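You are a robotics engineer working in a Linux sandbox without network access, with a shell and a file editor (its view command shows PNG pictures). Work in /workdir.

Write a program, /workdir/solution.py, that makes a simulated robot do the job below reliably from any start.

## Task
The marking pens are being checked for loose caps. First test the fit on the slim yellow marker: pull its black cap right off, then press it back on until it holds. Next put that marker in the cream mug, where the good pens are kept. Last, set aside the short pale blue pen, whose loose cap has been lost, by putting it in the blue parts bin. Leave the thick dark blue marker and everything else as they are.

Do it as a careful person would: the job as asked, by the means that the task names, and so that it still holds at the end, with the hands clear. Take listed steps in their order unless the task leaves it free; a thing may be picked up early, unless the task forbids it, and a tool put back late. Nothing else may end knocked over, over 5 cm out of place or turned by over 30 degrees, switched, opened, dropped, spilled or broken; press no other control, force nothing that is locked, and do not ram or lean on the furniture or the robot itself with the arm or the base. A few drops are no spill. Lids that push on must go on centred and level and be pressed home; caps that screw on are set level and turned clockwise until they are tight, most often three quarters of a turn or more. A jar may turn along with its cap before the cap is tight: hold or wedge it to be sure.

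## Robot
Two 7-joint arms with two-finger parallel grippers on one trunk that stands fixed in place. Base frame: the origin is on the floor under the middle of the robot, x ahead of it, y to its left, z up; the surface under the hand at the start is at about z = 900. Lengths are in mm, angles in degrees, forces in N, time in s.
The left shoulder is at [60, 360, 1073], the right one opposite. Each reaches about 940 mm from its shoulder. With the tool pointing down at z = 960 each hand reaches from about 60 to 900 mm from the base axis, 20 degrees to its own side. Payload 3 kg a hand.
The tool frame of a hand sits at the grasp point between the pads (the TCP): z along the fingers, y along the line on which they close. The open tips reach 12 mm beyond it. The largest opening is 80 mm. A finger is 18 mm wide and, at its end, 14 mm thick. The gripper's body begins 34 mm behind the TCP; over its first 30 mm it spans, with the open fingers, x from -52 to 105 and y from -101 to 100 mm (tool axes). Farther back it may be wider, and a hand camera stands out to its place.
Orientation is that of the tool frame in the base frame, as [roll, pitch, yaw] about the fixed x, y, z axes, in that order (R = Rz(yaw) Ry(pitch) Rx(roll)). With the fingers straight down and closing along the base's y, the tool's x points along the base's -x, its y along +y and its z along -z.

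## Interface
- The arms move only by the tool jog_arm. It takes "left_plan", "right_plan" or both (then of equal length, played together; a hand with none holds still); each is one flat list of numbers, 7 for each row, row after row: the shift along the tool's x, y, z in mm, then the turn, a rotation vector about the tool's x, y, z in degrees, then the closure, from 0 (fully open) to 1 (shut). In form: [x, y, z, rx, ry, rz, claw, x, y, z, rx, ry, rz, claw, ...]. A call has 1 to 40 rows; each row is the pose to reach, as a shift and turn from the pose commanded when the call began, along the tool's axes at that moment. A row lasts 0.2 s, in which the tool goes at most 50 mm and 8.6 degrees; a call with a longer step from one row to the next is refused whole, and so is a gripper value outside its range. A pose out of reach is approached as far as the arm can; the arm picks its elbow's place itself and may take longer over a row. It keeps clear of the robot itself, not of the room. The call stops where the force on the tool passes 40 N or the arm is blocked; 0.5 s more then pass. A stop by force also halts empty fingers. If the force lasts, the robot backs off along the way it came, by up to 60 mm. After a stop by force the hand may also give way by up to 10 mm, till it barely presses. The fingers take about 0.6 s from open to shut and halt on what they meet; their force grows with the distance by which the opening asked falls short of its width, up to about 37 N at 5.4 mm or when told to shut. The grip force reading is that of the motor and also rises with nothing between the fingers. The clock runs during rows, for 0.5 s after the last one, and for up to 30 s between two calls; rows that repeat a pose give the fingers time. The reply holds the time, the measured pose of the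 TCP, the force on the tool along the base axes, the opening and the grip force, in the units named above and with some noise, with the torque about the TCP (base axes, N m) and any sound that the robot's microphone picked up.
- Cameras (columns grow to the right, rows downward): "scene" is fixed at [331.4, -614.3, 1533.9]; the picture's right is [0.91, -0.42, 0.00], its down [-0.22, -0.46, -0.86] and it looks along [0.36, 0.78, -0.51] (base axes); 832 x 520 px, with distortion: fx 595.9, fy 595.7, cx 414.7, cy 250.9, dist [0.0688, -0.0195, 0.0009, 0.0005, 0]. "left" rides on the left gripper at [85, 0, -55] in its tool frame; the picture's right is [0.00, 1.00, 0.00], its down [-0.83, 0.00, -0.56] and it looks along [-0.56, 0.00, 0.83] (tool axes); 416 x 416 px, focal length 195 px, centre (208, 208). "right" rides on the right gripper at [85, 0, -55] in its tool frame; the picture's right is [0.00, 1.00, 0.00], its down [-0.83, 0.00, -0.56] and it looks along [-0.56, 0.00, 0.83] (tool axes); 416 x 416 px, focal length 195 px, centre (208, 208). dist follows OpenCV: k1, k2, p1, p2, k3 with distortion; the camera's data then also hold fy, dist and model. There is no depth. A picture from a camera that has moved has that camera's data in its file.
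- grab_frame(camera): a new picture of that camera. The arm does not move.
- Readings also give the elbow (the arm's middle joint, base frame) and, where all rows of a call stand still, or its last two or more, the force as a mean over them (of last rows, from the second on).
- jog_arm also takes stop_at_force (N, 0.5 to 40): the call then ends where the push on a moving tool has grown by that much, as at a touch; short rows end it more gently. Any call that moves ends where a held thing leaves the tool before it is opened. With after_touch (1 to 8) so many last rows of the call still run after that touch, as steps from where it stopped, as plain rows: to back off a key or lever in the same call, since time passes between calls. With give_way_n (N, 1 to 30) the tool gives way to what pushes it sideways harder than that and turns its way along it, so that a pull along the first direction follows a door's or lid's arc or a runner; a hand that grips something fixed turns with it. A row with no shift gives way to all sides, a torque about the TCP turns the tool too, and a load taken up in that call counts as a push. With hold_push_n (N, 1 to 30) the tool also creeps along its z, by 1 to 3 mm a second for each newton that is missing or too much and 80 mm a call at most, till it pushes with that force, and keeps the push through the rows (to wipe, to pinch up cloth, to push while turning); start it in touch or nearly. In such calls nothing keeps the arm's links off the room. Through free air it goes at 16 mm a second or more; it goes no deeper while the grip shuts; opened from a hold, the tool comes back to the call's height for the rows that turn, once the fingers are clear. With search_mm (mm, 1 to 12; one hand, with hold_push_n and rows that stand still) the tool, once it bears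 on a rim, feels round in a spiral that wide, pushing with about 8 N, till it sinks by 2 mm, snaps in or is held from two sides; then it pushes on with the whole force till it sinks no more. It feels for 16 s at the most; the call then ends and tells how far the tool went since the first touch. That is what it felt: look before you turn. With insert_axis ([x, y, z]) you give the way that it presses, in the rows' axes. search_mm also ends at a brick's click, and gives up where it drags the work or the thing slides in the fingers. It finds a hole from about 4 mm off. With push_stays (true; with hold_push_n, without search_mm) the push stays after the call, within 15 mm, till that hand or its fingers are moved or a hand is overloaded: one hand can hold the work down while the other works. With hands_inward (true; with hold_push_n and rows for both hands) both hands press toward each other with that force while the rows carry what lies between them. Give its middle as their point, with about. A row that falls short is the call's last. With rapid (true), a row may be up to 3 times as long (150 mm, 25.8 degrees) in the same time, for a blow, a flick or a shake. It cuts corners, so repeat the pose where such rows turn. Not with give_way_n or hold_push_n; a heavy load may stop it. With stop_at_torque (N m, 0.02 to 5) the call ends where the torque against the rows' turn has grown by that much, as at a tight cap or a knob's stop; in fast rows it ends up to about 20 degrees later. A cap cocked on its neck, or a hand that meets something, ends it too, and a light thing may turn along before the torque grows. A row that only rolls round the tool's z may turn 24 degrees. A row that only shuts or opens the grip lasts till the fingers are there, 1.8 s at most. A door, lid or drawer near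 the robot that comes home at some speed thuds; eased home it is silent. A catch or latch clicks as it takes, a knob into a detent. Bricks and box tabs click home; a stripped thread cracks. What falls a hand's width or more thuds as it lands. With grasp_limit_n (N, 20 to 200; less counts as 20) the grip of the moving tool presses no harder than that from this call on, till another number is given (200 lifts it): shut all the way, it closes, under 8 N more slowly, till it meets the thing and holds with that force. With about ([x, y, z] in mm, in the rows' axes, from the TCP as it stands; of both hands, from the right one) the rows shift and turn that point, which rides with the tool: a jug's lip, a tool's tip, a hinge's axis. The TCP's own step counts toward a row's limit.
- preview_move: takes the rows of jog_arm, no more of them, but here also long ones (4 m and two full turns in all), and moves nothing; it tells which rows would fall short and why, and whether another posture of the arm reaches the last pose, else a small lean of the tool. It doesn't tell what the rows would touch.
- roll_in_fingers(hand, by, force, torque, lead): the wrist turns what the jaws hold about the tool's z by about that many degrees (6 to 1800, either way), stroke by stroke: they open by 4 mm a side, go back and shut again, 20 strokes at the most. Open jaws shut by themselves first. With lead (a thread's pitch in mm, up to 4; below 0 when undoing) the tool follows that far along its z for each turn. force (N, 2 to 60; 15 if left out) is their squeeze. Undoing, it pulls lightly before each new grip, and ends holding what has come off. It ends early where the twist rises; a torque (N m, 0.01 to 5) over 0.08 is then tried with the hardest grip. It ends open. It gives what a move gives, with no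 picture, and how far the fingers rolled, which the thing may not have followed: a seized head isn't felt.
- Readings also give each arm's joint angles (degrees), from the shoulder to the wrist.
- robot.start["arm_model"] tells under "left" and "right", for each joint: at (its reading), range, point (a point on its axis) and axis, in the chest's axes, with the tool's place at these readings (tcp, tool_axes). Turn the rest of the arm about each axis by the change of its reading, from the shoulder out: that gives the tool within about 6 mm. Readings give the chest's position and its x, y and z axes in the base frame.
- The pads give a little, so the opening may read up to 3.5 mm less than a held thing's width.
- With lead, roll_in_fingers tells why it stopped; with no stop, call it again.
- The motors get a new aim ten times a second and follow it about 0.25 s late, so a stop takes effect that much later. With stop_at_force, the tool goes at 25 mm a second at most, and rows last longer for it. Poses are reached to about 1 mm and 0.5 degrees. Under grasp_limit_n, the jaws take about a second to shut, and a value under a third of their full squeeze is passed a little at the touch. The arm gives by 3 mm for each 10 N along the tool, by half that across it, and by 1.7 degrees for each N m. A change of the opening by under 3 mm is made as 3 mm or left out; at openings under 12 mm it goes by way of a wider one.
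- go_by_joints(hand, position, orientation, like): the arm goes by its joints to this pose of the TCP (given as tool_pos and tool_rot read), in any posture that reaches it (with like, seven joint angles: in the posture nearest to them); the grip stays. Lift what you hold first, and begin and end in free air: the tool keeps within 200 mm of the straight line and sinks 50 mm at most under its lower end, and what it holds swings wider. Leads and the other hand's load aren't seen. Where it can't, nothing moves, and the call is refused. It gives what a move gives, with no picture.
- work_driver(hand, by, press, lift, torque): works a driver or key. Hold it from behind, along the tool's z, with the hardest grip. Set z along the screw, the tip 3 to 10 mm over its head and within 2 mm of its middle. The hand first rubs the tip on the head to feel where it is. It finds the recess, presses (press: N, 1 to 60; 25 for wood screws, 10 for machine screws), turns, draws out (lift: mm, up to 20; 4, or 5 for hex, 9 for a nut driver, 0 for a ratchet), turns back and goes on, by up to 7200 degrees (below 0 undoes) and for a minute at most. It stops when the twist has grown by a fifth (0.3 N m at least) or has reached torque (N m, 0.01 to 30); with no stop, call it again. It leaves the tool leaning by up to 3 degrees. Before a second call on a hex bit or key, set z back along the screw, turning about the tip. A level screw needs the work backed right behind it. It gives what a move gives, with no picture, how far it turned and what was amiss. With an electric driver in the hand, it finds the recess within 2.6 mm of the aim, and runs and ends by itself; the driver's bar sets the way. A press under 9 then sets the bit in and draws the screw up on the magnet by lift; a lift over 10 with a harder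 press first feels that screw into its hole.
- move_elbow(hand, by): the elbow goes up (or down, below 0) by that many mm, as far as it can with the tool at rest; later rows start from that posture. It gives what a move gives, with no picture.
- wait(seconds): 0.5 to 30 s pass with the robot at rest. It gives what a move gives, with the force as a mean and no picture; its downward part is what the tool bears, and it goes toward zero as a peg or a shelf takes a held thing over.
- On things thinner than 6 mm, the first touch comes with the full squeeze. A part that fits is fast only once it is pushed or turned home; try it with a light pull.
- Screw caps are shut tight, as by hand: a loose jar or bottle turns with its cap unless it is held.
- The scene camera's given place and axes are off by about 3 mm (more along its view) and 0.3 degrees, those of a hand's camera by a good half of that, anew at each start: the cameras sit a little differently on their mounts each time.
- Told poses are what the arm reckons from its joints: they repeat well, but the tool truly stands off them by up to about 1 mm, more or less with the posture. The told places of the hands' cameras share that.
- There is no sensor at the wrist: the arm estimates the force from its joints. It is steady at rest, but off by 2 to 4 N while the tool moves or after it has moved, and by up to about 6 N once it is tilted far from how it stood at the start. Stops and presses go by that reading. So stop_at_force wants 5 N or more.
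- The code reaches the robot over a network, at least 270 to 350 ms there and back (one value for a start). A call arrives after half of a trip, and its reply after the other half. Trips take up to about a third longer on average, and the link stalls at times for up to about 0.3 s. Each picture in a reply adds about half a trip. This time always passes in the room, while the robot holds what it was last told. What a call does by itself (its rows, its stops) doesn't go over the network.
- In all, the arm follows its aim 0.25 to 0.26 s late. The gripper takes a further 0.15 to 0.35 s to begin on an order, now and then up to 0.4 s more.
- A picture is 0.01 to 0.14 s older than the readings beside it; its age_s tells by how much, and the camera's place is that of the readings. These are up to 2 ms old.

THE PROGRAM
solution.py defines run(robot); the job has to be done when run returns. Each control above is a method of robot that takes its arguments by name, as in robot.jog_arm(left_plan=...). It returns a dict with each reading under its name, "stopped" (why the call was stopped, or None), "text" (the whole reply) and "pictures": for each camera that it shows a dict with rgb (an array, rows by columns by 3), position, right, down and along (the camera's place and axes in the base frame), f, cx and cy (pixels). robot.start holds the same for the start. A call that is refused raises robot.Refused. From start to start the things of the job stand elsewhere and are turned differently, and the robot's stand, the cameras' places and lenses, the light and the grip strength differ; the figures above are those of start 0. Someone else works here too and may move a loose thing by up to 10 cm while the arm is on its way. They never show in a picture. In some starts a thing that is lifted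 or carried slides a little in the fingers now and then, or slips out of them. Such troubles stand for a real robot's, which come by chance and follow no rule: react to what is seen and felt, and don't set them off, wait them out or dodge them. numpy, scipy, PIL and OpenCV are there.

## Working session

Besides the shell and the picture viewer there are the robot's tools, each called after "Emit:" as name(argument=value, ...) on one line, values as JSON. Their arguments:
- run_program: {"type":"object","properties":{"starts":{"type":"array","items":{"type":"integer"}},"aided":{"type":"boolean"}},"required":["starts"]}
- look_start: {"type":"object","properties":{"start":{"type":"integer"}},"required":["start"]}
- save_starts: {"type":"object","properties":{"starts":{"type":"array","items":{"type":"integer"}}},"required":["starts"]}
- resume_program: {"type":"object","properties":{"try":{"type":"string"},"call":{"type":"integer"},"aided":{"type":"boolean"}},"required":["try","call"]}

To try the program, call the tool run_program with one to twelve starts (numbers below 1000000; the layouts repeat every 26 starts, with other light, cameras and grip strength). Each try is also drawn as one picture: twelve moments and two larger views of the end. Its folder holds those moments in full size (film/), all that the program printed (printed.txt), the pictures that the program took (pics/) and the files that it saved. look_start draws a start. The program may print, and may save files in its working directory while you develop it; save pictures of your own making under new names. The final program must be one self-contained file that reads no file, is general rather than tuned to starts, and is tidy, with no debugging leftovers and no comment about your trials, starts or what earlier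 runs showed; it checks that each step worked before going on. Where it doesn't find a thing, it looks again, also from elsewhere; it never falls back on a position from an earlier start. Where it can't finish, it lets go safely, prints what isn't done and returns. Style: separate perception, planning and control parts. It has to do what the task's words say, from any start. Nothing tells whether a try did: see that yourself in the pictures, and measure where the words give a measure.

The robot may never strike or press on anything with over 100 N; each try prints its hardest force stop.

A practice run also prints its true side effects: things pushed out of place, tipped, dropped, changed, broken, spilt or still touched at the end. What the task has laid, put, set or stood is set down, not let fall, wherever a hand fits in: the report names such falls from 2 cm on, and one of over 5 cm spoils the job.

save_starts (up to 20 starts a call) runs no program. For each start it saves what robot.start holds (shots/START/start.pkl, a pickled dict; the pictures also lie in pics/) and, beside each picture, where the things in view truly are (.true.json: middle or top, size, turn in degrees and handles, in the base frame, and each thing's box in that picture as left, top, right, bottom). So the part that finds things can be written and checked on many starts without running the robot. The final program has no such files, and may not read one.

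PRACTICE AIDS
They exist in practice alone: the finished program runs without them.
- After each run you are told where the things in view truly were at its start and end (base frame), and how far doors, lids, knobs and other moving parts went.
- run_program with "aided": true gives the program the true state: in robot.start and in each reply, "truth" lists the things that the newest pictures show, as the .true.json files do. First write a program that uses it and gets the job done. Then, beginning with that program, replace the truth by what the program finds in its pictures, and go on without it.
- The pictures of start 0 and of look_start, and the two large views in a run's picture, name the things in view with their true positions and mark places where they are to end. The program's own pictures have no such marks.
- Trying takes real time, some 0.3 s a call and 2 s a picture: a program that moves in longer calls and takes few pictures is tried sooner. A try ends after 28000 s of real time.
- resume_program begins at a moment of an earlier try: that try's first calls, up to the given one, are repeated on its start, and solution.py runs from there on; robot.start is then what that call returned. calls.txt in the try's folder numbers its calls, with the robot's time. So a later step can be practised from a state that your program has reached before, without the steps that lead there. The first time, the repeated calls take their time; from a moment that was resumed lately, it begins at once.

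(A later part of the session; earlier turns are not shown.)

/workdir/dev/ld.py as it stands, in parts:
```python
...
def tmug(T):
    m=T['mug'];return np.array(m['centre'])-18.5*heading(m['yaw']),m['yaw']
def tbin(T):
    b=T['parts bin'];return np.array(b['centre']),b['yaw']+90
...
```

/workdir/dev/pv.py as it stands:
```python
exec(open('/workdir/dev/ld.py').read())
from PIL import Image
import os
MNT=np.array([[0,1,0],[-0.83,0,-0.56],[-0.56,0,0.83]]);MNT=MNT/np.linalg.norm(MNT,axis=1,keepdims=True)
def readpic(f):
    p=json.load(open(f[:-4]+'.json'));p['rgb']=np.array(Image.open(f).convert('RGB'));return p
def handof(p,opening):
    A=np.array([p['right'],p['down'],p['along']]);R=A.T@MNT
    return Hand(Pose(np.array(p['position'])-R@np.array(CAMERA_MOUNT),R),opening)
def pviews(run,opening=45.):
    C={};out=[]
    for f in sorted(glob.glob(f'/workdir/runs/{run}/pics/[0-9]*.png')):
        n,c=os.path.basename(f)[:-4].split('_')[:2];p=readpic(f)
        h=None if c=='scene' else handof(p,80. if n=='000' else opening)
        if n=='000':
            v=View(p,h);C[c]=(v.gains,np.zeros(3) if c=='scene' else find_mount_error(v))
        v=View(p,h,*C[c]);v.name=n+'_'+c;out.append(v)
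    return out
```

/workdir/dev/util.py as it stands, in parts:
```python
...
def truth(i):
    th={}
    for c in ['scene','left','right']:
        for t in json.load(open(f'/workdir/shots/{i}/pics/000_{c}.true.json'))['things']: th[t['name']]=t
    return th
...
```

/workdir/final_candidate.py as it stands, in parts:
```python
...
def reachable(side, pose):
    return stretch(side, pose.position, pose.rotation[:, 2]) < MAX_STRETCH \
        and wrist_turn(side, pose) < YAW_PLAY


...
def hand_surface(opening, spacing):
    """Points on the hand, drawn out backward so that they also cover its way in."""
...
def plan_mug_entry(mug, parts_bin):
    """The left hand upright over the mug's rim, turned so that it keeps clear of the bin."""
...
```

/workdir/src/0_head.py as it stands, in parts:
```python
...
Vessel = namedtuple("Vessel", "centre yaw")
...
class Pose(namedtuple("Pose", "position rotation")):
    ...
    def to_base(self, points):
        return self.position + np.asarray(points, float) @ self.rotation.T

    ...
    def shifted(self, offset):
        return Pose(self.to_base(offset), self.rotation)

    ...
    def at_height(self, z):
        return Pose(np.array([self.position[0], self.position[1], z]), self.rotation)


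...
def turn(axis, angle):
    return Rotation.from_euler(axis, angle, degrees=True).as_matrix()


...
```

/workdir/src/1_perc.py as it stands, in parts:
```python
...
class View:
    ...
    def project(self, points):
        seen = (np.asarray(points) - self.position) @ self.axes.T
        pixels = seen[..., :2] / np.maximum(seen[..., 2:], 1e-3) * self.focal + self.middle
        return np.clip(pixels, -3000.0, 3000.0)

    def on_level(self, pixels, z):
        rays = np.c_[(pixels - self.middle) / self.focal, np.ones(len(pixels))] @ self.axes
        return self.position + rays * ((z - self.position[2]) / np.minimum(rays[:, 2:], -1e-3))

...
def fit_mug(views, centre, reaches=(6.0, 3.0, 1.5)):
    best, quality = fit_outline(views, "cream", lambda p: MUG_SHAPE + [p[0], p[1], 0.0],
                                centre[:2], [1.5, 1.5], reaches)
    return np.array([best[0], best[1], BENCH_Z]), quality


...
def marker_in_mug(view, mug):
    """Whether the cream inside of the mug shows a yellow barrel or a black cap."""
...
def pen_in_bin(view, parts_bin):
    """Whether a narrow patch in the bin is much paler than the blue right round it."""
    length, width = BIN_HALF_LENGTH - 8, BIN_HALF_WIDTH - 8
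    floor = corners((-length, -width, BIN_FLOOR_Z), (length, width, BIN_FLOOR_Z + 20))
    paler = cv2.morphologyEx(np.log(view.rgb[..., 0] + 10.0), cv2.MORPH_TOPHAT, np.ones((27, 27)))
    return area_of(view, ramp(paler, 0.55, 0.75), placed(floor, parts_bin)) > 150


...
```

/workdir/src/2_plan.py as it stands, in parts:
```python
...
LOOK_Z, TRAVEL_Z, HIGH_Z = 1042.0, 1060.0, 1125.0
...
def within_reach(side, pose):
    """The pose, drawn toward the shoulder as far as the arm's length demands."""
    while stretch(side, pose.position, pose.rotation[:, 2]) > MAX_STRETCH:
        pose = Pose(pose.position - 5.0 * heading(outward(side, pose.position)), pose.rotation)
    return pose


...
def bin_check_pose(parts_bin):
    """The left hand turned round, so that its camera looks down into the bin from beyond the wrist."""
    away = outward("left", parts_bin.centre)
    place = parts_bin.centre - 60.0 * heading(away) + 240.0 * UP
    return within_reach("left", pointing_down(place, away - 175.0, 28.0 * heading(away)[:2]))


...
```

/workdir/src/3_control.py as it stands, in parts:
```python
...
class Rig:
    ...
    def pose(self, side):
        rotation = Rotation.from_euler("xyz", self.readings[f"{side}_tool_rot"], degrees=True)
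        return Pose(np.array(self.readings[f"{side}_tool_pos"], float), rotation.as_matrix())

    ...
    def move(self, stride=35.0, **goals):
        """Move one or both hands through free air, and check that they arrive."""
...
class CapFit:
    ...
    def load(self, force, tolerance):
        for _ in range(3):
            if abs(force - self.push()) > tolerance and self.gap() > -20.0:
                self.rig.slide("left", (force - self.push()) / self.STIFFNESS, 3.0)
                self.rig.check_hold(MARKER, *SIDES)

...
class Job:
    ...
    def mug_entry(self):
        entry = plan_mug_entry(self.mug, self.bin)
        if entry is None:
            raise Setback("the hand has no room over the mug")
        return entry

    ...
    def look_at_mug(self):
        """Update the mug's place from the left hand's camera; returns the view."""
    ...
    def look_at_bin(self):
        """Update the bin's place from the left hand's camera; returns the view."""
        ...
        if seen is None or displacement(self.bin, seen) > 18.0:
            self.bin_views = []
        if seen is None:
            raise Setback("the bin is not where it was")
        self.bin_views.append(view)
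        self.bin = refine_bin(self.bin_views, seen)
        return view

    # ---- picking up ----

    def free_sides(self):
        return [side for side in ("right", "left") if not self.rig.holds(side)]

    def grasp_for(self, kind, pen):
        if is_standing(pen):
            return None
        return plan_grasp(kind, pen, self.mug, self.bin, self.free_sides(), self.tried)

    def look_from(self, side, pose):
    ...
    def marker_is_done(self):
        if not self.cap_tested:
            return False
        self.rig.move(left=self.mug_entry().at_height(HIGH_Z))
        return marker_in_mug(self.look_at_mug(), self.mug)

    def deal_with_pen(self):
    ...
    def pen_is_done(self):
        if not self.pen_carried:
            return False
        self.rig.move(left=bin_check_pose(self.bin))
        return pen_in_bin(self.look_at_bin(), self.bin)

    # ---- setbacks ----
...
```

```bash
cd /workdir && cat src/0_head.py src/2_plan.py
```

```text
"""Test the yellow marker's cap, stand the marker in the mug, put the pale pen in the bin.

The right hand takes each pen off the bench and the left hand takes it over by one end, so
that it can be lowered end first onto the floor of the mug or the bin. The cap is pulled off
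and pressed on again while both hands hold the marker. Whatever slips out of a hand is looked
for and picked up again.

Parts: known shapes, geometry, perception, planning, control, and the job itself.
Lengths are in mm, angles in degrees and forces in N.
"""
from collections import namedtuple
from contextlib import suppress
from copy import copy
from functools import lru_cache, partial
from itertools import product

import cv2
import numpy as np
from scipy.ndimage import maximum_filter
from scipy.spatial.transform import Rotation

# ======================================================================================
# Known shapes
# ======================================================================================

BENCH_Z = 900.0
WORK_AREA = ((380.0, 1060.0), (-520.0, 620.0))
SHARED_MIDDLE, SHARED_RADIUS = np.array([620.0, 0.0, BENCH_Z]), 330.0  # where both hands work
SHOULDER = {"left": np.array([60.0, 360.0, 1073.0]), "right": np.array([60.0, -360.0, 1073.0])}
PAD_CORNER = (11.1, 8.0, -6.1)  # where a pad meets its finger; y counts from the pad's face
FINGERTIP, FINGER_THICKNESS = 12.0, 14.0
CAMERA_MOUNT = (85.0, 0.0, -55.0)

# A pen is a coloured barrel with a head, the cap or the bare nib, in front of it. Along its
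# axis from the barrel's middle, it is picked up at `grip`, and the other hand takes the end
# that lies at `end`. From close by, it has to fit the picture better than `least_match`.
PenKind = namedtuple("PenKind", "name colour radius barrel head grip end least_match")
MARKER = PenKind("yellow marker", "yellow", 8.5, 63.0, 33.0, -6.0, 64.5, 0.5)
FLUX_PEN = PenKind("pale blue pen", "pale", 10.5, 56.0, 21.0, 17.0, -28.0, 0.4)
CAP = PenKind("marker's cap", "black", 8.3, 32.0, 0.0, -16.0, 16.0, 0.6)  # from its mouth to its top
MARKER_LENGTH, FLUX_LENGTH = MARKER.barrel + MARKER.head, FLUX_PEN.barrel + FLUX_PEN.head

MUG_RADIUS, MUG_RIM_Z, MUG_FLOOR_Z = 39.0, 995.0, 907.5
BIN_HALF_LENGTH, BIN_HALF_WIDTH = 117.5, 75.0
BIN_RIM_Z, BIN_LIP_Z, BIN_FLOOR_Z = 1025.0, 975.0, 903.5

# centre: middle of the barrel; axis: from the tail to the cap or nib.
Pen = namedtuple("Pen", "centre axis")
# centre: on the bench; yaw: toward the mug's handle, or from the bin's low front to its back.
Vessel = namedtuple("Vessel", "centre yaw")


# ======================================================================================
# Geometry
# ======================================================================================

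UP = np.array([0.0, 0.0, 1.0])


class Pose(namedtuple("Pose", "position rotation")):
    """A tool frame in the base frame."""

    def to_base(self, points):
        return self.position + np.asarray(points, float) @ self.rotation.T

    def to_tool(self, points):
        return (np.asarray(points, float) - self.position) @ self.rotation

    def shifted(self, offset):
        return Pose(self.to_base(offset), self.rotation)

    def advanced(self, distance):
        return self.shifted([0.0, 0.0, distance])

    def at_height(self, z):
        return Pose(np.array([self.position[0], self.position[1], z]), self.rotation)


Hand = namedtuple("Hand", "pose opening")


def unit(vector):
    return np.asarray(vector, float) / np.linalg.norm(vector)


def wrap(angle):
    return (angle + 180.0) % 360.0 - 180.0


def heading(angle):
    return np.array([np.cos(np.radians(angle)), np.sin(np.radians(angle)), 0.0])


def bearing(vector):
    return float(np.degrees(np.arctan2(vector[1], vector[0])))


def turn(axis, angle):
    return Rotation.from_euler(axis, angle, degrees=True).as_matrix()


def ramp(value, low, high):
    return np.clip((value - low) / (high - low), 0.0, 1.0)


def circle(radius, z, count=24):
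    angles = np.linspace(0.0, 2 * np.pi, count, endpoint=False)
    return np.c_[radius * np.cos(angles), radius * np.sin(angles), np.full(count, z)]


def corners(low, high):
    return np.array(list(product(*zip(low, high))), float)


def climb(score, start, steps, rounds):
    """Maximise score by a pattern search whose steps are halved `rounds` times."""
    best, steps = np.array(start, float), np.array(steps, float)
    top = score(best)
    for _ in range(rounds):
        for _ in range(12):
            before = top
            for shift in np.vstack([np.diag(steps), -np.diag(steps)]):
                value = score(best + shift)
                if value > top:
                    best, top = best + shift, value
            if top == before:
                break
        steps = steps / 2
    return best, top



# ======================================================================================
# Planning
# ======================================================================================

GRASP_Z, LAST_LOOK_Z = 913.0, 955.0
LOOK_Z, TRAVEL_Z, HIGH_Z = 1042.0, 1060.0, 1125.0
MAX_STRETCH = 713.0
YAW_MIDDLE, YAW_PLAY = {"left": -52.0, "right": 52.0}, 147.0
ALLOWED_FALL = 49.0

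# `headroom` is the extra height that a leaned hand needs on its way in; `direct` tells whether
# the pen can go straight on to the other hand from this grasp.
Grasp = namedtuple("Grasp", "side pose opening headroom direct")
# `overlap` is how much of the pen's tail lies between the left fingers; `made_for` is the bin's place.
BinPlan = namedtuple("BinPlan", "entry overlap made_for")
CAP_OVERLAP, LOOSE_CAP_OVERLAP, TAIL_OVERLAPS = 27.0, 18.0, (25.0, 18.0, 11.0)
FINGER_ROOM = 14.0  # from the right hand's grasp point to the left fingertips


def leaned(lean):
    return Rotation.from_rotvec([lean[1], -lean[0], 0.0], degrees=True).as_matrix()


def pointing_down(position, yaw, lean=(0.0, 0.0)):
    """Fingers down with the camera facing `yaw`, then leaned to point toward the vector `lean`."""
    return Pose(np.array(position, float), leaned(lean) @ turn("z", yaw) @ turn("y", 180))


def outward(side, position):
    return bearing(position - SHOULDER[side])


def coordinates(side, pose):
    """Position, yaw and lean of a pose, the yaw unwrapped about the middle of the wrist's travel."""
    fingers = pose.rotation[:, 2]
    lean = np.degrees(np.arccos(np.clip(-fingers[2], -1, 1))) * heading(bearing(fingers))[:2]
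    middle = outward(side, pose.position) + YAW_MIDDLE[side]
    yaw = middle + wrap(bearing(-(leaned(lean).T @ pose.rotation)[:, 0]) - middle)
    return np.r_[pose.position, yaw, lean]


def path_between(side, start, goal, steps):
    """Poses along the straight line, which turn the wrist the way that stays within its travel."""
    first, last = coordinates(side, start), coordinates(side, goal)
    return [pointing_down(c[:3], c[3], c[4:]) for c in np.linspace(first, last, steps + 1)[1:]]


def steps_between(side, start, goal, stride):
    change = coordinates(side, goal) - coordinates(side, start)
    swing = np.hypot(change[3], np.linalg.norm(change[4:])) * 1.2
    return int(max(np.linalg.norm(change[:3]) / stride, swing / 7.5)) + 1


def stretch(side, positions, fingers):
    """Distance from the shoulder to the wrist, for tool positions and one finger direction."""
    flange = positions - 207.0 * fingers - SHOULDER[side]
    along = flange @ fingers
    return np.hypot(along, np.sqrt(np.maximum((flange ** 2).sum(axis=-1) - along ** 2, 0)) - 88.0)


def wrist_turn(side, pose):
    return abs(coordinates(side, pose)[3] - outward(side, pose.position) - YAW_MIDDLE[side])


def reachable(side, pose):
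    return stretch(side, pose.position, pose.rotation[:, 2]) < MAX_STRETCH \
        and wrist_turn(side, pose) < YAW_PLAY


def within_reach(side, pose):
    """The pose, drawn toward the shoulder as far as the arm's length demands."""
    while stretch(side, pose.position, pose.rotation[:, 2]) > MAX_STRETCH:
        pose = Pose(pose.position - 5.0 * heading(outward(side, pose.position)), pose.rotation)
    return pose


# ---- waiting and looking ----

PARKED = {"left": pointing_down([480, 300, 1260], 0), "right": pointing_down([440, -210, 1320], 0)}
PARKED_WIDE = {"left": pointing_down([420, 490, 1260], 0), "right": pointing_down([400, -420, 1320], 0)}
LOOKOUTS = [
    {"left": pointing_down([520, 250, 1220], 0, (8, 0)),
     "right": pointing_down([520, -160, 1220], 0, (8, 0))},
    {"left": PARKED["left"], "right": pointing_down([560, -20, 1080], 0)},
    {"left": pointing_down([560, 160, 1080], 0), "right": PARKED["right"]},
    {"left": pointing_down([660, 270, 1160], -20), "right": pointing_down([660, -180, 1160], 20)},
    {"left": pointing_down([430, 230, 1160], 0, (-10, 0)),
     "right": pointing_down([430, -140, 1160], 0, (-10, 0))}]


def parking_pose(side, others):
    """Where a hand waits; farther out if one of the other hand's poses is on its side."""
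    near = any(np.linalg.norm((pose.position - PARKED[side].position)[:2]) < 215.0 for pose in others)
    return (PARKED_WIDE if near else PARKED)[side]


# ---- clearance ----

def box_surface(low, high, spacing):
    ticks = [np.linspace(a, b, int((b - a) / spacing) + 2) for a, b in zip(low, high)]
    grid = np.stack(np.meshgrid(*ticks), axis=-1).reshape(-1, 3)
    return grid[((grid == low) | (grid == high)).any(axis=1)]


def tube_surface(radius, z0, z1, spacing):
    return np.vstack([circle(radius, z, int(2 * np.pi * radius / spacing) + 2)
                      for z in np.linspace(z0, z1, int((z1 - z0) / spacing) + 2)])


@lru_cache(maxsize=None)
def hand_surface(opening, spacing):
    """Points on the hand, drawn out backward so that they also cover its way in."""
    finger, back = opening / 2 + FINGER_THICKNESS, -170.0
    boxes = [(-10, 10, finger, FINGERTIP, -34), (-11, 11, finger + 12, -18, -34),
             (-20, 20, 101, -34, back), (-53, -20, 17, -43, back), (20, 70, 6, -66, back),
             (70, 97, 13, -45, back), (97, 107, 13, -53, back)]
    return np.vstack([box_surface((x0, -half, rear), (x1, half, front), spacing)
                      for x0, x1, half, front, rear in boxes] + [tube_surface(45, back, -100, spacing)])


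class Ground:
    """Heights of the bench, the mug and the bin, the last two widened by a margin."""

    CORNER, SIZE = np.array([0, -900]), (1400, 1800)

    def __init__(self, mug, parts_bin, margin):
        self.height = np.full(self.SIZE, BENCH_Z, np.float32)
        length, width = BIN_HALF_LENGTH, BIN_HALF_WIDTH
        blocks = [(parts_bin, -length, length, -width, width, BIN_FLOOR_Z),
                  (parts_bin, -length, 4 - length, -width, width, BIN_LIP_Z),
                  (mug, 0, 77, -7, 7, MUG_RIM_Z - 10),
                  (parts_bin, length - 15, length, -width, width, BIN_RIM_Z - 10),
                  (parts_bin, length - 4, length, -width, width, BIN_RIM_Z)]
        for y0, y1, inner in ((width - 4, width, width - 15), (4 - width, -width, 15 - width)):
            blocks += [(parts_bin, -length, length, y0, y1, BIN_RIM_Z),
                       (parts_bin, -length, 4 - length, inner, y1, BIN_RIM_Z)]
        for vessel, x0, x1, y0, y1, top in blocks:
            self._raise(placed(corners((x0, y0, 0), (x1, y1, 0)), vessel), top, margin)
        self._raise(placed(circle(MUG_RADIUS, 0), mug), MUG_RIM_Z, margin)

    def _raise(self, outline, top, margin):
        widened = (outline[:, None] + circle(margin, 0, 12)).reshape(-1, 3)
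        cells = np.round(widened[:, :2] - self.CORNER).astype(np.int32)[:, ::-1]
        layer = cv2.fillConvexPoly(np.zeros_like(self.height), cv2.convexHull(cells.copy()), top)
        np.maximum(self.height, layer, out=self.height)

    def lowest(self, places, rotation, points):
        """The height to which a tool with these surface points can sink at each place."""
        offsets = points @ rotation.T
        offsets = offsets[offsets[:, 2] < BIN_RIM_Z - BENCH_Z]
        starts = np.round(np.atleast_2d(places)[:, :2] - self.CORNER).astype(int) @ [self.SIZE[1], 1]
        shifts = np.round(offsets[:, :2]).astype(int) @ [self.SIZE[1], 1]
        heights = self.height.take(starts[:, None] + shifts, mode="clip")
        return (heights - offsets[:, 2].astype(np.float32)).max(axis=1)

    def under(self, places):
        return self.lowest(places, np.eye(3), np.zeros((1, 3)))

    def clears(self, pose, points):
        return self.lowest(pose.position, pose.rotation, points)[0] <= pose.position[2]


# ---- picking up and handing over ----

def is_among(pose, places):
    return any(np.linalg.norm(pose.position - place) < 7.0 for place in places)


def plan_grasp(kind, pen, mug, parts_bin, sides, tried):
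    """The plainest grasp from above that an arm reaches and that keeps off the mug and the bin.

    Beside an obstacle the hand comes down leaned, or off the pen's axis or askew with its fingers
    wider; they draw the pen in as they shut. Places that have been tried in vain are left out."""
    grounds = {margin: Ground(mug, parts_bin, margin) for margin in (12.0, 6.0)}
    options = []
    for side, flip, slide, offset, skew, tilt, margin in product(
            sides, (1, -1), (0, -8, 8, -16, 16, -28, 28),
            (0, -6, 6, -12, 12, -18, 18, -23, 23), (0, -15, 15, -30, 30), (0, 40), grounds):
        station, plain = kind.grip + slide, slide == offset == skew == 0
        if plain or 13 - kind.barrel / 2 < station < kind.barrel / 2 - 2:
            close_enough = plain or (kind is not CAP and abs(slide) <= 8 and abs(skew) <= 15)
            direct = side == "right" and flip == 1 and tilt == 0 and close_enough
            cost = 200 * (not direct) + abs(slide) + abs(offset) + abs(skew) + tilt + 40 * (margin < 10)
            options.append((cost, side, flip, station, offset, skew, tilt, margin, direct))
    for _, side, flip, station, offset, skew, tilt, margin, direct in sorted(options):
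        yaw = bearing(pen.axis * flip * kind.end) + skew
        place = pen.centre + station * pen.axis + offset * heading(yaw + 90)
        pose = pointing_down([place[0], place[1], GRASP_Z + 0.09 * tilt], yaw, -tilt * heading(yaw)[:2])
        opening, headroom = min(2 * (kind.radius + abs(offset)) + 18 + 0.4 * abs(skew), 80.0), 0.75 * tilt
        if reachable(side, pose) and reachable(side, pose.at_height(LOOK_Z + headroom)) \
                and grounds[margin].clears(pose, hand_surface(opening, 8.0)) and not is_among(pose, tried):
            return Grasp(side, pose, opening, headroom, direct)
    return None


def strokes_against(kind, pen, free_spot):
    """Strokes of the fingertips against the pen's middle, then its ends, first toward the free spot.

    Yields the start and end of each, and the place to which it pushes that part of the pen."""
    half = 0.0 if is_standing(pen) else (kind.barrel + kind.head) / 2
    middle = pen.centre + (half > 0) * kind.head / 2 * pen.axis
    courses = sorted(map(heading, range(0, 360, 20)), key=lambda course: course @ (middle - free_spot))
    for share, course in product((0.0, -0.7, 0.7), courses):
        line = middle + share * half * pen.axis - np.outer(np.arange(0.0, 150.0, 2.0), course)
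        nearest = middle + np.outer(np.clip((line - middle) @ pen.axis, -half, half), pen.axis)
        start = line[np.argmax(np.linalg.norm(line - nearest, axis=1) > kind.radius + 22.0)]
        yield start, start + 44.0 * course, line[0] + 25.0 * course


def plan_nudges(kind, pen, mug, parts_bin, sides, free_spot):
    """Side, start and end of the shut hand's moves that tip a standing pen or free a hemmed-in one."""
    ground, outlines = Ground(mug, parts_bin, 8.0), Ground(mug, parts_bin, 1.0)
    surface = hand_surface(0.0, 8.0)
    for first, last, pushed_to in strokes_against(kind, pen, free_spot):
        if outlines.under(pushed_to)[0] > BENCH_Z:
            continue
        yaws = sorted(range(0, 360, 20), key=lambda yaw: -heading(yaw) @ (last - first))
        for tilt, yaw, side in product((0.0, 35.0), yaws, sides):
            height = BENCH_Z + (0.83 * kind.barrel if is_standing(pen) else 3.0 + 0.17 * tilt)
            start, end = (pointing_down([x, y, height], yaw, -tilt * heading(yaw)[:2]).advanced(-FINGERTIP)
                          for x, y, _ in (first, last))
            if all(reachable(side, pose) and reachable(side, pose.at_height(TRAVEL_Z))
                   and ground.clears(pose, surface) for pose in (start, *path_between(side, start, end, 3))):
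                yield side, start, end
                break


def plan_look(pen, grasp, mug, parts_bin, sides, ahead):
    """A hand and its pose from which the pen is in clear sight, over the grasp if that will do."""
    ground = Ground(mug, parts_bin, 15.0)
    options = [(side, pointing_down(pen.centre, yaw)) for side in sides for yaw in range(0, 360, 30)]
    options.sort(key=lambda option: wrist_turn(*option))
    if grasp:
        upright = pointing_down(grasp.pose.position, bearing(-grasp.pose.rotation[:, 0]))
        options.insert(0, (grasp.side, upright))
    options = [(side, within_reach(side, pose.shifted([-ahead, 0.0, 0.0]).at_height(LOOK_Z + 3)))
               for side, pose in options if wrist_turn(side, pose) < YAW_PLAY]

    def hindrance(option):
        sight = np.linspace(pen.centre, option[1].to_base(CAMERA_MOUNT), 40)
        too_far = np.linalg.norm(sight[-1] - sight[0]) > 260.0
        return (ground.under(sight) > sight[:, 2]).sum() + 40 * too_far
    return min(options, key=hindrance)


def mouth_look_pose(side, cap):
    """A pose from which the hand's camera looks slantwise into the end that would be the cap's mouth."""
    place = (cap.centre - 130.0 * cap.axis) * [1, 1, 0] + LOOK_Z * UP
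    yaws = bearing(cap.axis) + np.array([90, -90])
    poses = [pointing_down(place + 50.0 * heading(yaw), yaw) for yaw in yaws]
    return within_reach(side, min(poses, key=partial(wrist_turn, side)))


def giving_pose(station):
    """The right hand, leaned so that the pen's free end points up and to the left."""
    return pointing_down([station[0], station[1], 1045.0], 90.0, (0.0, 45.0))


def handover_station(marker):
    """A place beside the marker's own, where both arms reach well and the bench below is free."""
    return np.array([np.clip(marker.centre[0] - 50, 540, 660), np.clip(marker.centre[1] - 10, -60, 60), 0.0])


def taking_pose(giver, end, overlap):
    """The left hand in line with the pen, its fingertips `overlap` past the end (in the giver's frame)."""
    facing = np.array([[0.0, 0.0, 1.0], [0.0, -1.0, 0.0], [1.0, 0.0, 0.0]])
    return Pose(giver.to_base(end), giver.rotation @ facing).advanced(overlap - FINGERTIP)


def plan_relay(kind, pen, grasp, spot):
    """Where to lay the pen again so that the right hand can take it for the handover."""
    place = spot * [1, 1, 0] + grasp.pose.position[2] * UP
    poses = [Pose(place, turn("z", wanted - bearing(pen.axis * kind.end)) @ grasp.pose.rotation)
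             for wanted in range(0, 161, 40)]
    return min(poses, key=lambda pose: (not reachable(grasp.side, pose), wrist_turn(grasp.side, pose)))


def laying_pose(side, spot):
    """The right hand upright, or the left, which holds things by an end, leaned so that they lie down."""
    lean = -38.0 * heading(-150.0)[:2] if side == "left" else (0.0, 0.0)
    return pointing_down([spot[0], spot[1], GRASP_Z], -150.0 if side == "left" else 30.0, lean)


# ---- putting down ----

def plan_mug_entry(mug, parts_bin):
    """The left hand upright over the mug's rim, turned so that it keeps clear of the bin."""
    surface = hand_surface(26.0, 8.0)
    surface = surface[surface[:, 2] < -30]
    poses = [pointing_down([mug.centre[0], mug.centre[1], MUG_RIM_Z - 12], yaw)
             for yaw in sorted(range(-150, 61, 15), key=lambda yaw: abs(yaw + 40))]
    for margin in (25.0, 12.0, 5.0):
        ground = Ground(mug, parts_bin, margin)
        for pose in poses:
            if reachable("left", pose) and ground.clears(pose, surface):
                return pose
    return None


def bin_look_pose(parts_bin, back=170.0):
    yaw = outward("left", parts_bin.centre)
    place = parts_bin.centre - back * heading(yaw) + 330.0 * UP
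    return within_reach("left", pointing_down(place, yaw, 8.0 * heading(yaw)[:2]))


def bin_check_pose(parts_bin):
    """The left hand turned round, so that its camera looks down into the bin from beyond the wrist."""
    away = outward("left", parts_bin.centre)
    place = parts_bin.centre - 60.0 * heading(away) + 240.0 * UP
    return within_reach("left", pointing_down(place, away - 175.0, 28.0 * heading(away)[:2]))


def fall_height(pose, overlap):
    """How far the middle of the pale pen is above the height at which it rests in the bin."""
    middle = pose.advanced(FINGERTIP - overlap + FLUX_LENGTH / 2)
    return float(middle.position[2] - BIN_FLOOR_Z - FLUX_PEN.radius)


def deepest_bin_pose(ground, parts_bin, overlap):
    """The reachable pose of the left hand that brings the pen, held by its tail, lowest in the bin."""
    nib = FINGERTIP - overlap + FLUX_LENGTH
    away = outward("left", parts_bin.centre)

    def surface(spacing):
        return np.vstack([hand_surface(32.0, spacing), tube_surface(11, 0, nib - FLUX_PEN.head, spacing),
                          tube_surface(4, nib - FLUX_PEN.head, nib, spacing)])

    def rate(places, yaw, lean, points):
        rotation = pointing_down(parts_bin.centre, yaw, lean).rotation
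        fingers = rotation[:, 2]
        tcp = np.c_[places, ground.lowest(places, rotation, points)]
        landing = (tcp + nib * fingers - parts_bin.centre) @ turn("z", parts_bin.yaw)
        outside = np.maximum(np.abs(landing[:, :2]) - [BIN_HALF_LENGTH - 15, BIN_HALF_WIDTH - 12], 0)
        longest = np.maximum(stretch("left", tcp, fingers), stretch("left", tcp - 130 * fingers, fingers))
        penalty = 3 * np.maximum(longest - MAX_STRETCH, 0) + 10 * outside.sum(axis=1) \
            + 3 * max(abs(yaw - away - YAW_MIDDLE["left"]) - YAW_PLAY + 7, 0) \
            + 0.35 * max(np.linalg.norm(lean) - 40, 0)
        return -(tcp[:, 2] + (nib - FLUX_LENGTH / 2) * fingers[2] + penalty), tcp

    grid = np.array(list(product(range(-112, 113, 8), range(-64, 65, 8), [0])))
    places, coarse, fine, seeds = placed(grid, parts_bin)[:, :2], surface(10.0), surface(4.0), []
    for yaw, tilt, veer in product(np.arange(-190, 86, 12.5) + away, (8, 18, 28, 38, 48), (-30, 0, 30)):
        lean = tilt * heading(away + veer)[:2]
        scores, _ = rate(places, yaw, lean, coarse)
        seeds.append((scores.max(), *places[scores.argmax()], yaw, *lean))

    def score(c):
        return rate(c[None, :2], c[2], c[3:], fine)[0][0]
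    best, _ = max((climb(score, seed[1:], [4, 4, 6, 5, 5], 4) for seed in sorted(seeds)[-24:]),
                  key=lambda fit: fit[1])
    return pointing_down(rate(best[None, :2], best[2], best[3:], fine)[1][0], best[2], best[3:])


def plan_bin_entry(mug, parts_bin, overlaps):
    """The firmest hold and the most room round the hand that still bring the pen well down."""
    for overlap, margin in product(overlaps, (11.0, 6.0)):
        entry = deepest_bin_pose(Ground(mug, parts_bin, margin), parts_bin, overlap)
        if fall_height(entry, overlap) < 36.0:
            break
    return BinPlan(entry, overlap, parts_bin)


def above_bin(entry, overlap):
    """The entry pose, drawn back along the fingers until the nib is above the bin's rim."""
    rise = BIN_RIM_Z + 15.0 - entry.advanced(FINGERTIP - overlap + FLUX_LENGTH).position[2]
    return within_reach("left", entry.advanced(rise / entry.rotation[2, 2]))


def route_past_mug(start, goal, mug):
    """Poses of the left hand that lead to the goal without carrying the pen over the mug."""
    first, last = (pose.advanced(40.0).position * [1, 1, 0] for pose in (start, goal))
    course, centre = last - first, mug.centre * [1, 1, 0]
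    share = float(np.clip((centre - first) @ course / max(course @ course, 1.0), 0.0, 1.0))
    miss = first + share * course - centre
    if not 0.1 < share < 0.95 or np.linalg.norm(miss) > 90.0:
        return [goal]
    via = path_between("left", start, goal, 20)[int(20 * share) - 1]
    detour = 100.0 * heading(bearing(course) - 90) - miss
    return [within_reach("left", Pose(via.position + detour, via.rotation)), goal]
```

```bash
cd /workdir && cat > dev/t60.py <<'E'
exec(open('/workdir/dev/pv.py').read())
V=pviews('055_start154',27.)
mug=Vessel(np.array([626.,379,900]),0)
ims=[]
for v in V:
    if v.name in('003_left','046_left','056_left','059_scene','060_left','061_right','064_left','068_left'):
        c,q=fit_mug([v],mug.centre)
        p=v.project(c+[0,0,80]);r=70 if 'left' in v.name else 40
        im=np.array(Image.open(f'/workdir/runs/055_start154/pics/{v.name}.png').convert('RGB'))
        im=np.pad(im,((200,200),(200,200),(0,0)))
        x,y=int(p[0])+200,int(p[1])+200
        print(v.name,c,q,marker_in_mug(v,Vessel(c,0)))
        ims.append(cv2.resize(im[y-r:y+r,x-r:x+r],(280,280),interpolation=cv2.INTER_CUBIC))
Image.fromarray(np.vstack([np.hstack(ims[:4]),np.hstack(ims[4:8])])).save('/workdir/dev/z.png')
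E
python3 dev/t60.py
```

```text
003_left [642.9 368.3 900. ] 0.6029311009218267 False
046_left [642.3 368.3 900. ] 0.6078146898677611 False
056_left [642.9 367.8 900. ] 0.6553833583418357 False
059_scene [635.6 362.7 900. ] 0.6260901987721809 True
060_left [637.8 362.1 900. ] 0.5667632132291752 False
061_right [641.8 370.6 900. ] 0.41675634121236815 False
064_left [638.4 362.7 900. ] 0.5172207454914693 True
068_left [637.2 364.9 900. ] 0.5474971279109013 False
```

View /workdir/dev/z.png

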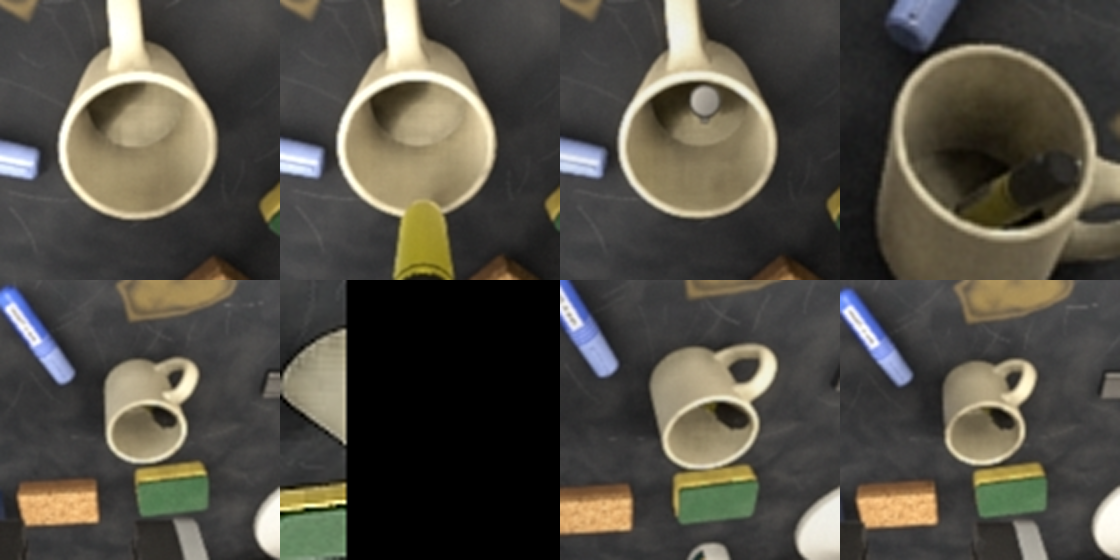

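```bash
cd /workdir && cp -r src src_bak_055 && python3 - <<'E'
import re
p='src/2_plan.py';s=open(p).read()
s=s.replace('''def fall_height(pose, overlap):''','''def viewpoints(pose):
    """This pose of the left hand and some beside it, as one view may show a pen end on or in glare."""
    places = [pose.shifted([x, y, 0.0]) for x, y in ((0, 0), (0, 55), (0, -55), (-60, 0))]
    return [within_reach("left", place.at_height(pose.position[2])) for place in places]


def fall_height(pose, overlap):''')
open(p,'w').write(s)
p='src/3_control.py';s=open(p).read()
s=s.replace('''        if not self.cap_tested:
            return False
        self.rig.move(left=self.mug_entry().at_height(HIGH_Z))
        return marker_in_mug(self.look_at_mug(), self.mug)
''','''        return self.cap_tested and self.shows_from_about(
            self.mug_entry().at_height(HIGH_Z), lambda: marker_in_mug(self.look_at_mug(), self.mug))
''')
s=s.replace('''        if not self.pen_carried:
            return False
        self.rig.move(left=bin_check_pose(self.bin))
        return pen_in_bin(self.look_at_bin(), self.bin)
''','''        return self.pen_carried and self.shows_from_about(
            bin_check_pose(self.bin), lambda: pen_in_bin(self.look_at_bin(), self.bin))
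''')
s=s.replace('''    # ---- picking up ----

    def free_sides''','''    def shows_from_about(self, pose, shows):
        """Whether `shows` finds its thing with the left hand at this pose or at one beside it."""
        for viewpoint in viewpoints(pose):
            self.rig.move(left=viewpoint)
            if shows():
                return True
        return False

    # ---- picking up ----

    def free_sides''')
open(p,'w').write(s)
E
cat mk.sh; cat dev/wrap.py; cat dev/x12.py; python3 - <<'E'
import json,glob
top={}
for f in glob.glob('/workdir/shots/*/pics/*.true.json'):
    d=json.load(open(f))
    d=d if isinstance(d,list) else d.get('things',d)
    for t in d:
        if 'centre' in t and 'size' in t:
            top[t['name']]=max(top.get(t['name'],0),t['centre'][2]+t['size'][2]/2)
print(sorted(((round(v),k) for k,v in top.items()),reverse=True)[:14])
E
```

```text
#!/bin/bash
cd /workdir; cat src/*.py "$@" > solution.py; python3 -c "import ast;ast.parse(open('solution.py').read())"


# ---- development logging ----
import pickle, re
_run = run
def _f(a, n=0): return str(np.round(np.asarray(a, float), n).tolist()).replace('.0,', ',').replace('.0]', ']').replace(' ', '')
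class _Spy:
    def __init__(s, r):
        s.r, s.start, s.Refused, s.n, s.last, s.calls = r, r.start, r.Refused, 0, r.start, 0
        s.log = open('log.txt', 'w'); s.tag = ''
        pickle.dump(r.start, open('start.pkl', 'wb'))
    def say(s, *a): print(*a, file=s.log, flush=True)
    def go_by_joints(s, **k): return s.jog_arm('go_by_joints', **k)
    def jog_arm(s, name='jog_arm', **k):
        s.calls += 1
        try: l = s.last = getattr(s.r, name)(**k)
        except s.Refused as e: s.say('REFUSED', name, e); raise
        if name != 'jog_arm': s.say(name, k['hand'], _f(l[k['hand']+'_joint angles']))
        ex = [x for x in l['text'].split('\n') if not x.startswith(('left j', 'right j', 'left_', 'right_', 'chest', 'time_s', 'stopped in'))]
        s.say(f"{s.calls} t{l['time_s']:.0f}", *[f"{h[0].upper() if h+'_plan' in k else h[0]}{_f(l[h+'_tool_pos'],1)} F{_f(l[h+'_contact_force'])} w{l[h+'_grip_width']}" for h in SIDES], 'STOP' if l['stopped'] else '', ' '.join(ex)[:160])
        return l
    def grab_frame(s, camera):
        s.calls += 1
        r = s.r.grab_frame(camera=camera); s.n += 1
        pickle.dump({'pic': r['pictures'][camera], 'truth': r.get('truth'), 'state': {k: v for k, v in s.last.items() if k != 'pictures'}}, open(f'p{s.n:02d}_{camera}.pkl', 'wb'))
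        t = ''
        for x in r.get('truth') or []:
            if 'bullet' in x['name'] or 'flux' in x['name']:
                for h in SIDES:
                    p = Pose(np.array(s.last[h+'_tool_pos']), Rotation.from_euler('xyz', s.last[h+'_tool_rot'], degrees=True).as_matrix()).to_tool(x['centre'])
                    if np.linalg.norm(p) < 75 and s.last[h+'_grip_width'] < 26: t += f" {x['name'].split()[-1]}@{h[0]}{_f(p,1)}t{x['tilt']}"
        s.say(f'{s.calls} PIC p{s.n:02d}_{camera}', t)
        return r
    def __getattr__(s, n): return getattr(s.r, n)
def run(robot):
    spy = _Spy(robot)
    def trace(owner, name, show):
        f = owner[name] if isinstance(owner, dict) else getattr(owner, name)
        def g(*a, **k):
            if show is None: spy.say('>', name)
            r = f(*a, **k)
            if show is not None: spy.say('=', name, show(r, a))
            return r
        owner.__setitem__(name, g) if isinstance(owner, dict) else setattr(owner, name, g)
    G = globals()
    if 'traced' not in G:
        G['traced'] = 1
        for n in ('present', 'take_end', 'measure', 'recover', 'regain_cap', 'try_grasp', 'let_left_have', 'stand_in_mug', 'lower_into_bin', 'clear_hands', 'set_down', 'nudge'): trace(Job, n, None)
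        for n in ('pull_off','press_home'): trace(CapFit, n, None)
        for n in ('press','find_neck','is_round_neck'): trace(CapFit, n, lambda r, a: f'{r} gap {a[0].gap():.1f} x {a[0].shift()[2]:.1f}')
        for n in ('marker_in_mug', 'pen_in_bin', 'still_lies_there', 'is_uncapped', 'barrel_in_hand'): trace(G, n, lambda r, a: r)
        for n in ('look_at_mug', 'look_at_bin'): trace(Job, n, lambda r, a: f'mug {_f(a[0].mug.centre[:2],1)} bin {_f([*a[0].bin.centre[:2],a[0].bin.yaw],1)}')
        trace(G, 'plan_bin_entry', lambda r, a: f"{_f(coordinates('left', r.entry))} ov{r.overlap} fall {fall_height(r.entry, r.overlap):.1f}")
        trace(G, 'plan_grasp', lambda r, a: r and f"{r.side} {_f(coordinates(r.side, r.pose)[:4],1)} {r.opening:.0f} {r.direct} pen {_f(a[1].centre[:2],1)}")
        trace(G, 'mouth_area', lambda r, a: f'{r:.2f} axis {bearing(a[1].axis):.0f}')
        if EXTRA: EXTRA(spy)
    _run(spy)
    print('time', spy.last['time_s'], 'pics', spy.n)
EXTRA = None
def EXTRA(spy):
    # the right camera's close look finds nothing
    G = globals(); f = G['find_pens_close_by']
    def g(view, kind):
        right = np.linalg.norm(view.hand.pose.position - spy.last['right_tool_pos']) < 3
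        r = f(view, kind); spy.say('close', kind.name, 'right' if right else 'left', [_f(p.centre[:2], 1) for p in r])
        return [] if right else r
    G['find_pens_close_by'] = g
[(1298, 'desk fan'), (1170, 'spray bottle'), (1024, 'parts bin'), (1014, 'battery charger plug'), (994, 'mug'), (967, 'paint marker'), (952, 'bullet marker'), (948, 'flux pen'), (948, 'battery charger'), (932, 'paint marker cap'), (930, 'sanding block'), (930, 'aluminium block'), (924, 'bullet marker cap'), (918, 'kitchen scale')]
```

```bash
cd /workdir && cat dev/util.py && cat > dev/t61.py <<'E'
exec(open('/workdir/dev/ld.py').read())
import os
S=hand_surface(27.,10.)
ids=sorted(int(x) for x in os.listdir('shots'))
seen={}
for i in ids:
    T={}
    for f in glob.glob(f'shots/{i}/pics/*.true.json'):
        d=json.load(open(f));d=d if isinstance(d,list) else d.get('things',d)
        T.update({t['name']:t for t in d})
    seen.setdefault(i%26,{}).update(T)
for l,T in sorted(seen.items()):
    c,y=tmug(T);mug=Vessel(c*[1,1,0]+[0,0,900],y);c,y=tbin(T);b=Vessel(c*[1,1,0]+[0,0,900],y)
    out=[]
    for base in (plan_mug_entry(mug,b).at_height(HIGH_Z),bin_check_pose(b)):
        ds=[]
        for p in viewpoints(base):
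            P=p.to_base(S);d=999
            for n in('desk fan','spray bottle'):
                if n in T:
                    t=T[n];q=np.abs((P-t['centre'])@turn('z',t['yaw']))-np.array(t['size'])/2
                    d=min(d,np.linalg.norm(np.maximum(q,0),axis=1).min())
            ds.append(f"{d:4.0f}{'' if reachable('left',p) else '!'}")
        low=min(p.to_base(S)[:,2].min() for p in viewpoints(base))
        out.append(' '.join(ds)+f' low {low:.0f}')
    print(l,' | '.join(out),[ (n,np.round(T[n]['centre'][:2])) for n in('desk fan','spray bottle') if n in T])
E
python3 dev/t61.py
```

```text
import pickle,numpy as np,cv2,json
from scipy.spatial.transform import Rotation as Ro
def load(i): return pickle.load(open(f'/workdir/shots/{i}/start.pkl','rb'))
def truth(i):
    th={}
    for c in ['scene','left','right']:
        for t in json.load(open(f'/workdir/shots/{i}/pics/000_{c}.true.json'))['things']: th[t['name']]=t
    return th
def proj(p,P):
    P=np.atleast_2d(P)-np.array(p['position'])
    x=P@np.array(p['right']);y=P@np.array(p['down']);z=P@np.array(p['along'])
    x=x/z;y=y/z
    if 'dist' in p:
        k1,k2,p1,p2,k3=p['dist'];r=x*x+y*y;s=1+k1*r+k2*r*r+k3*r**3
        x,y=x*s+2*p1*x*y+p2*(r+2*x*x),y*s+p1*(r+2*y*y)+2*p2*x*y
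    return np.c_[p['f']*x+p['cx'],p.get('fy',p['f'])*y+p['cy']]
def R(r): return Ro.from_euler('xyz',r,degrees=True).as_matrix()
0  999  999  999  999 low 1113 |  999  999  999  999 low 1124 []
1  335  280  390  335 low 1113 |  270  325  215  272 low 1124 [('spray bottle', array([920., 460.]))]
2  325  270  380  327 low 1113 |  224  278  169  236 low 1124 [('spray bottle', array([920., 460.]))]
3  171  116  226  178 low 1113 |  239  294  184  240 low 1124 [('desk fan', array([824., 632.])), ('spray bottle', array([920., 410.]))]
4  999  999  999  999 low 1113 |  999  999  999  999 low 1124 []
5  281  226  335  296 low 1113 |  283  338  228  285 low 1124 [('spray bottle', array([920., 510.]))]
6  324  269  379  325 low 1113 |  251  306  196  255 low 1124 [('spray bottle', array([920., 460.]))]
7  999  999  999  999 low 1113 |  999  999  999  999 low 1124 []
8  999  999  999  999 low 1113 |  999  999  999  999 low 1124 []
9  999  999  999  999 low 1113 |  999  999  999  999 low 1124 []
10  999  999  999  999 low 1113 |  999  999  999  999 low 1124 []
11  162  123  205  127 low 1113 |  246  301  191  248 low 1124 [('spray bottle', array([920., 410.]))]
12  999  999  999  999 low 1113 |  999  999  999  999 low 1124 []
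13  999  999  999  999 low 1113 |  999  999  999  999 low 1124 []
14  999  999  999  999 low 1113 |  999  999  999  999 low 1124 []
15  999  999  999  999 low 1113 |  999  999  999  999 low 1124 []
16  999  999  999  999 low 1113 |  999  999  999  999 low 1124 []
17  280  241  320  240 low 1113 |  249  304  194  252 low 1124 [('spray bottle', array([920., 410.]))]
18  999  999  999  999 low 1113 |  999  999  999  999 low 1124 []
19  999  999  999  999 low 1113 |  999  999  999  999 low 1124 []
20  999  999  999  999 low 1113 |  999  999  999  999 low 1124 []
21  999  999  999  999 low 1113 |  999  999  999  999 low 1124 []
22  999  999  999  999 low 1113 |  999  999  999  999 low 1124 []
23  999  999  999  999 low 1113 |  999  999  999  999 low 1124 []
24  999  999  999  999 low 1113 |  999  999  999  999 low 1124 []
25  999  999  999  999 low 1113 |  999  999  999  999 low 1124 []
```

```bash
cd /workdir && cat > dev/t62.py <<'E'
exec(open('/workdir/dev/pv.py').read())
V={v.name:v for v in pviews('055_start154',27.)}
v=V['056_left'];print(v.position,v.on_level(np.array([[360.,235],[410,300]]),900))
print(list(truth(24)))
ims=[np.array(Image.open(f'runs/055_start154/pics/{n}.png').convert('RGB')) for n in ('000_scene','060_left')]
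Image.fromarray(np.hstack([ims[0],cv2.resize(ims[1],(520,520))])).save('dev/z.png')
E
python3 dev/t62.py
```

```text
[ 583.9  429.2 1179.9] [[ 968.9  456.4  900. ]
 [1283.2  458.1  900. ]]
['bullet marker', 'mug', 'flux pen', 'parts bin', 'paint marker cap', 'paint marker', 'kitchen scale tare button', 'aluminium block', 'desk fan vanes', 'spray bottle trigger']
```

View /workdir/dev/z.png

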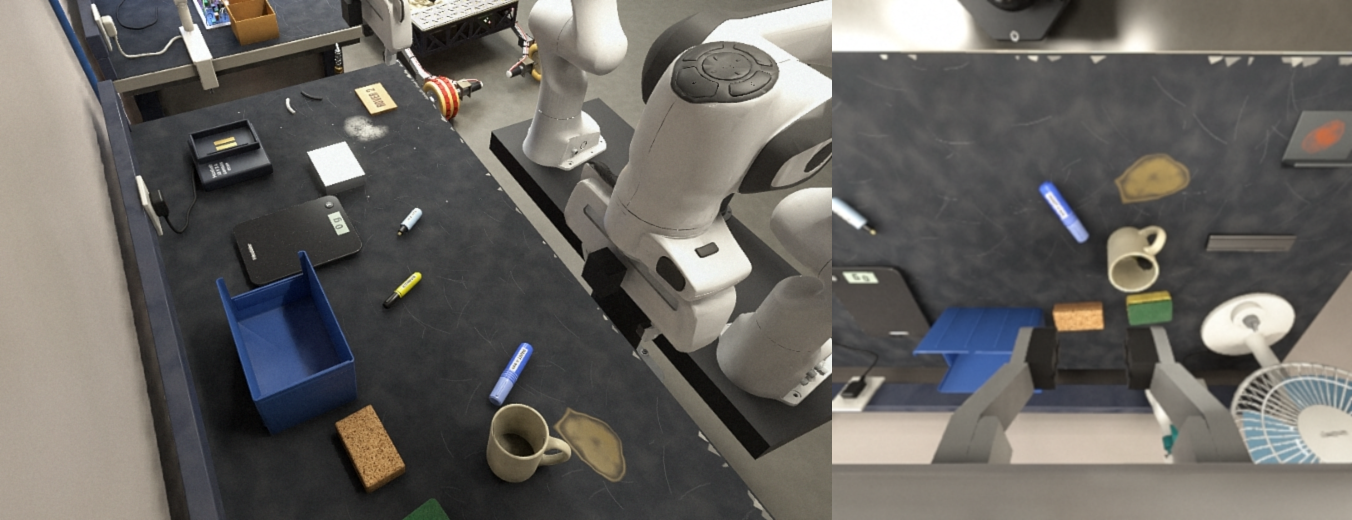

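```bash
cd /workdir && cat > dev/t61.py <<'E'
exec(open('/workdir/dev/ld.py').read())
import os
S=hand_surface(27.,10.)
ids=sorted(int(x) for x in os.listdir('shots'))
seen={};tall={}
for i in ids:
    T={}
    for f in glob.glob(f'shots/{i}/pics/*.true.json'):
        T.update({t['name']:t for t in json.load(open(f))['things']})
    seen.setdefault(i%26,{}).update(T)
    for n in T:
        if n in('desk fan','spray bottle','desk fan vanes'): tall[(n,)+tuple(np.round(T[n]['centre'][:2],-1))]=T[n]
print({k:(v['size'],v['centre'][2]) for k,v in tall.items()})
for l,T in sorted(seen.items()):
    c,y=tmug(T);mug=Vessel(c*[1,1,0]+[0,0,900],y);c,y=tbin(T);b=Vessel(c*[1,1,0]+[0,0,900],y)
    out=[]
    for base in (plan_mug_entry(mug,b).at_height(HIGH_Z),bin_check_pose(b)):
        ds=[]
        for p in viewpoints(base):
            P=p.to_base(S);d=999
            for t in tall.values():
                q=np.abs((P-t['centre'])@turn('z',t['yaw']))-np.array(t['size'])/2
                d=min(d,np.linalg.norm(np.maximum(q,0),axis=1).min())
            ds.append(f"{d:4.0f}{'' if reachable('left',p) else '!'}")
        out.append(' '.join(ds))
    print(l,' | '.join(out),mug.centre[:2])
E
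python3 dev/t61.py
```

```text
Traceback (most recent call last):
  File "/workdir/dev/t61.py", line 13, in <module>
    print({k:(v['size'],v['centre'][2]) for k,v in tall.items()})
              ~^^^^^^^^
KeyError: 'size'
```

```bash
cd /workdir && sed -i "s/,'desk fan vanes'): tall/): tall/" dev/t61.py && python3 dev/t61.py
```

```text
{('spray bottle', np.float64(920.0), np.float64(510.0)): ([111.0, 58.0, 270.0], 1035.0), ('spray bottle', np.float64(920.0), np.float64(410.0)): ([111.0, 58.0, 270.0], 1035.0), ('spray bottle', np.float64(920.0), np.float64(460.0)): ([111.0, 58.0, 270.0], 1035.0), ('desk fan', np.float64(820.0), np.float64(630.0)): ([268.0, 220.0, 399.0], 1099.0)}
0  213  160  266  205 |  185  240  130  186 [716.  102.5]
1  301  246  356  300 |  223  278  168  226 [535.4 143.6]
2  291  236  346  290 |  178  232  124  196 [557.3 135.4]
3  171  116  226  178 |  239  294  184  240 [679.6 181.7]
4  233  178  288  242 |  262  317  207  263 [644.4 128.4]
5  206  151  261  209 |  187  242  132  193 [643.4 167.7]
6  291  236  345  289 |  203  258  148  211 [551.4 143.1]
7   70   18  124   68 |  219  274  164  220 [635.6 370.4]
8  103   52  156   97 |  200  255  146  201 [601.5 363.6]
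9  295  240  350  302 |  240  294  185  239 [599.1  85.8]
10  269  214  324  269 |  142  197   87  145 [542.5 180. ]
11  114   59  169  116 |  246  301  191  248 [616.6 324.6]
12   51    0  104   47 |  207  262  153  208 [647.5 387.7]
13   65   10  120   68 |  187  240  133  186 [734.1 276.8]
14  349  294  403  347 |  185  240  130  186 [502.5 108.9]
15   21    0   76   34 |  179  232  125  178 [702.1 370.4]
16  208  154  262  205 |  126  181   72  142 [609.5 203.3]
17  211  159  263  195 |  249  304  194  252 [499.3 328.6]
18   95   44  150   94 |  152  206   97  167 [672.5 297.9]
19  304  249  359  307 |  213  268  158  214 [582.3  90.7]
20  142   87  197  151 |  150  203   96  150 [701.5 200.3]
21    0    0   25    0 |  159  214  104  160 [702.1 456.6]
22   59    7  111   38 |  152  206   97  167 [606.7 457.8]
23  184  130  238  204 |  185  240  130  186 [704.  143.5]
24   68   15  122   67 |  189  243  134  190 [640.4 367.4]
25  138   83  193  140 |  209  264  154  213 [684.6 222.7]
```

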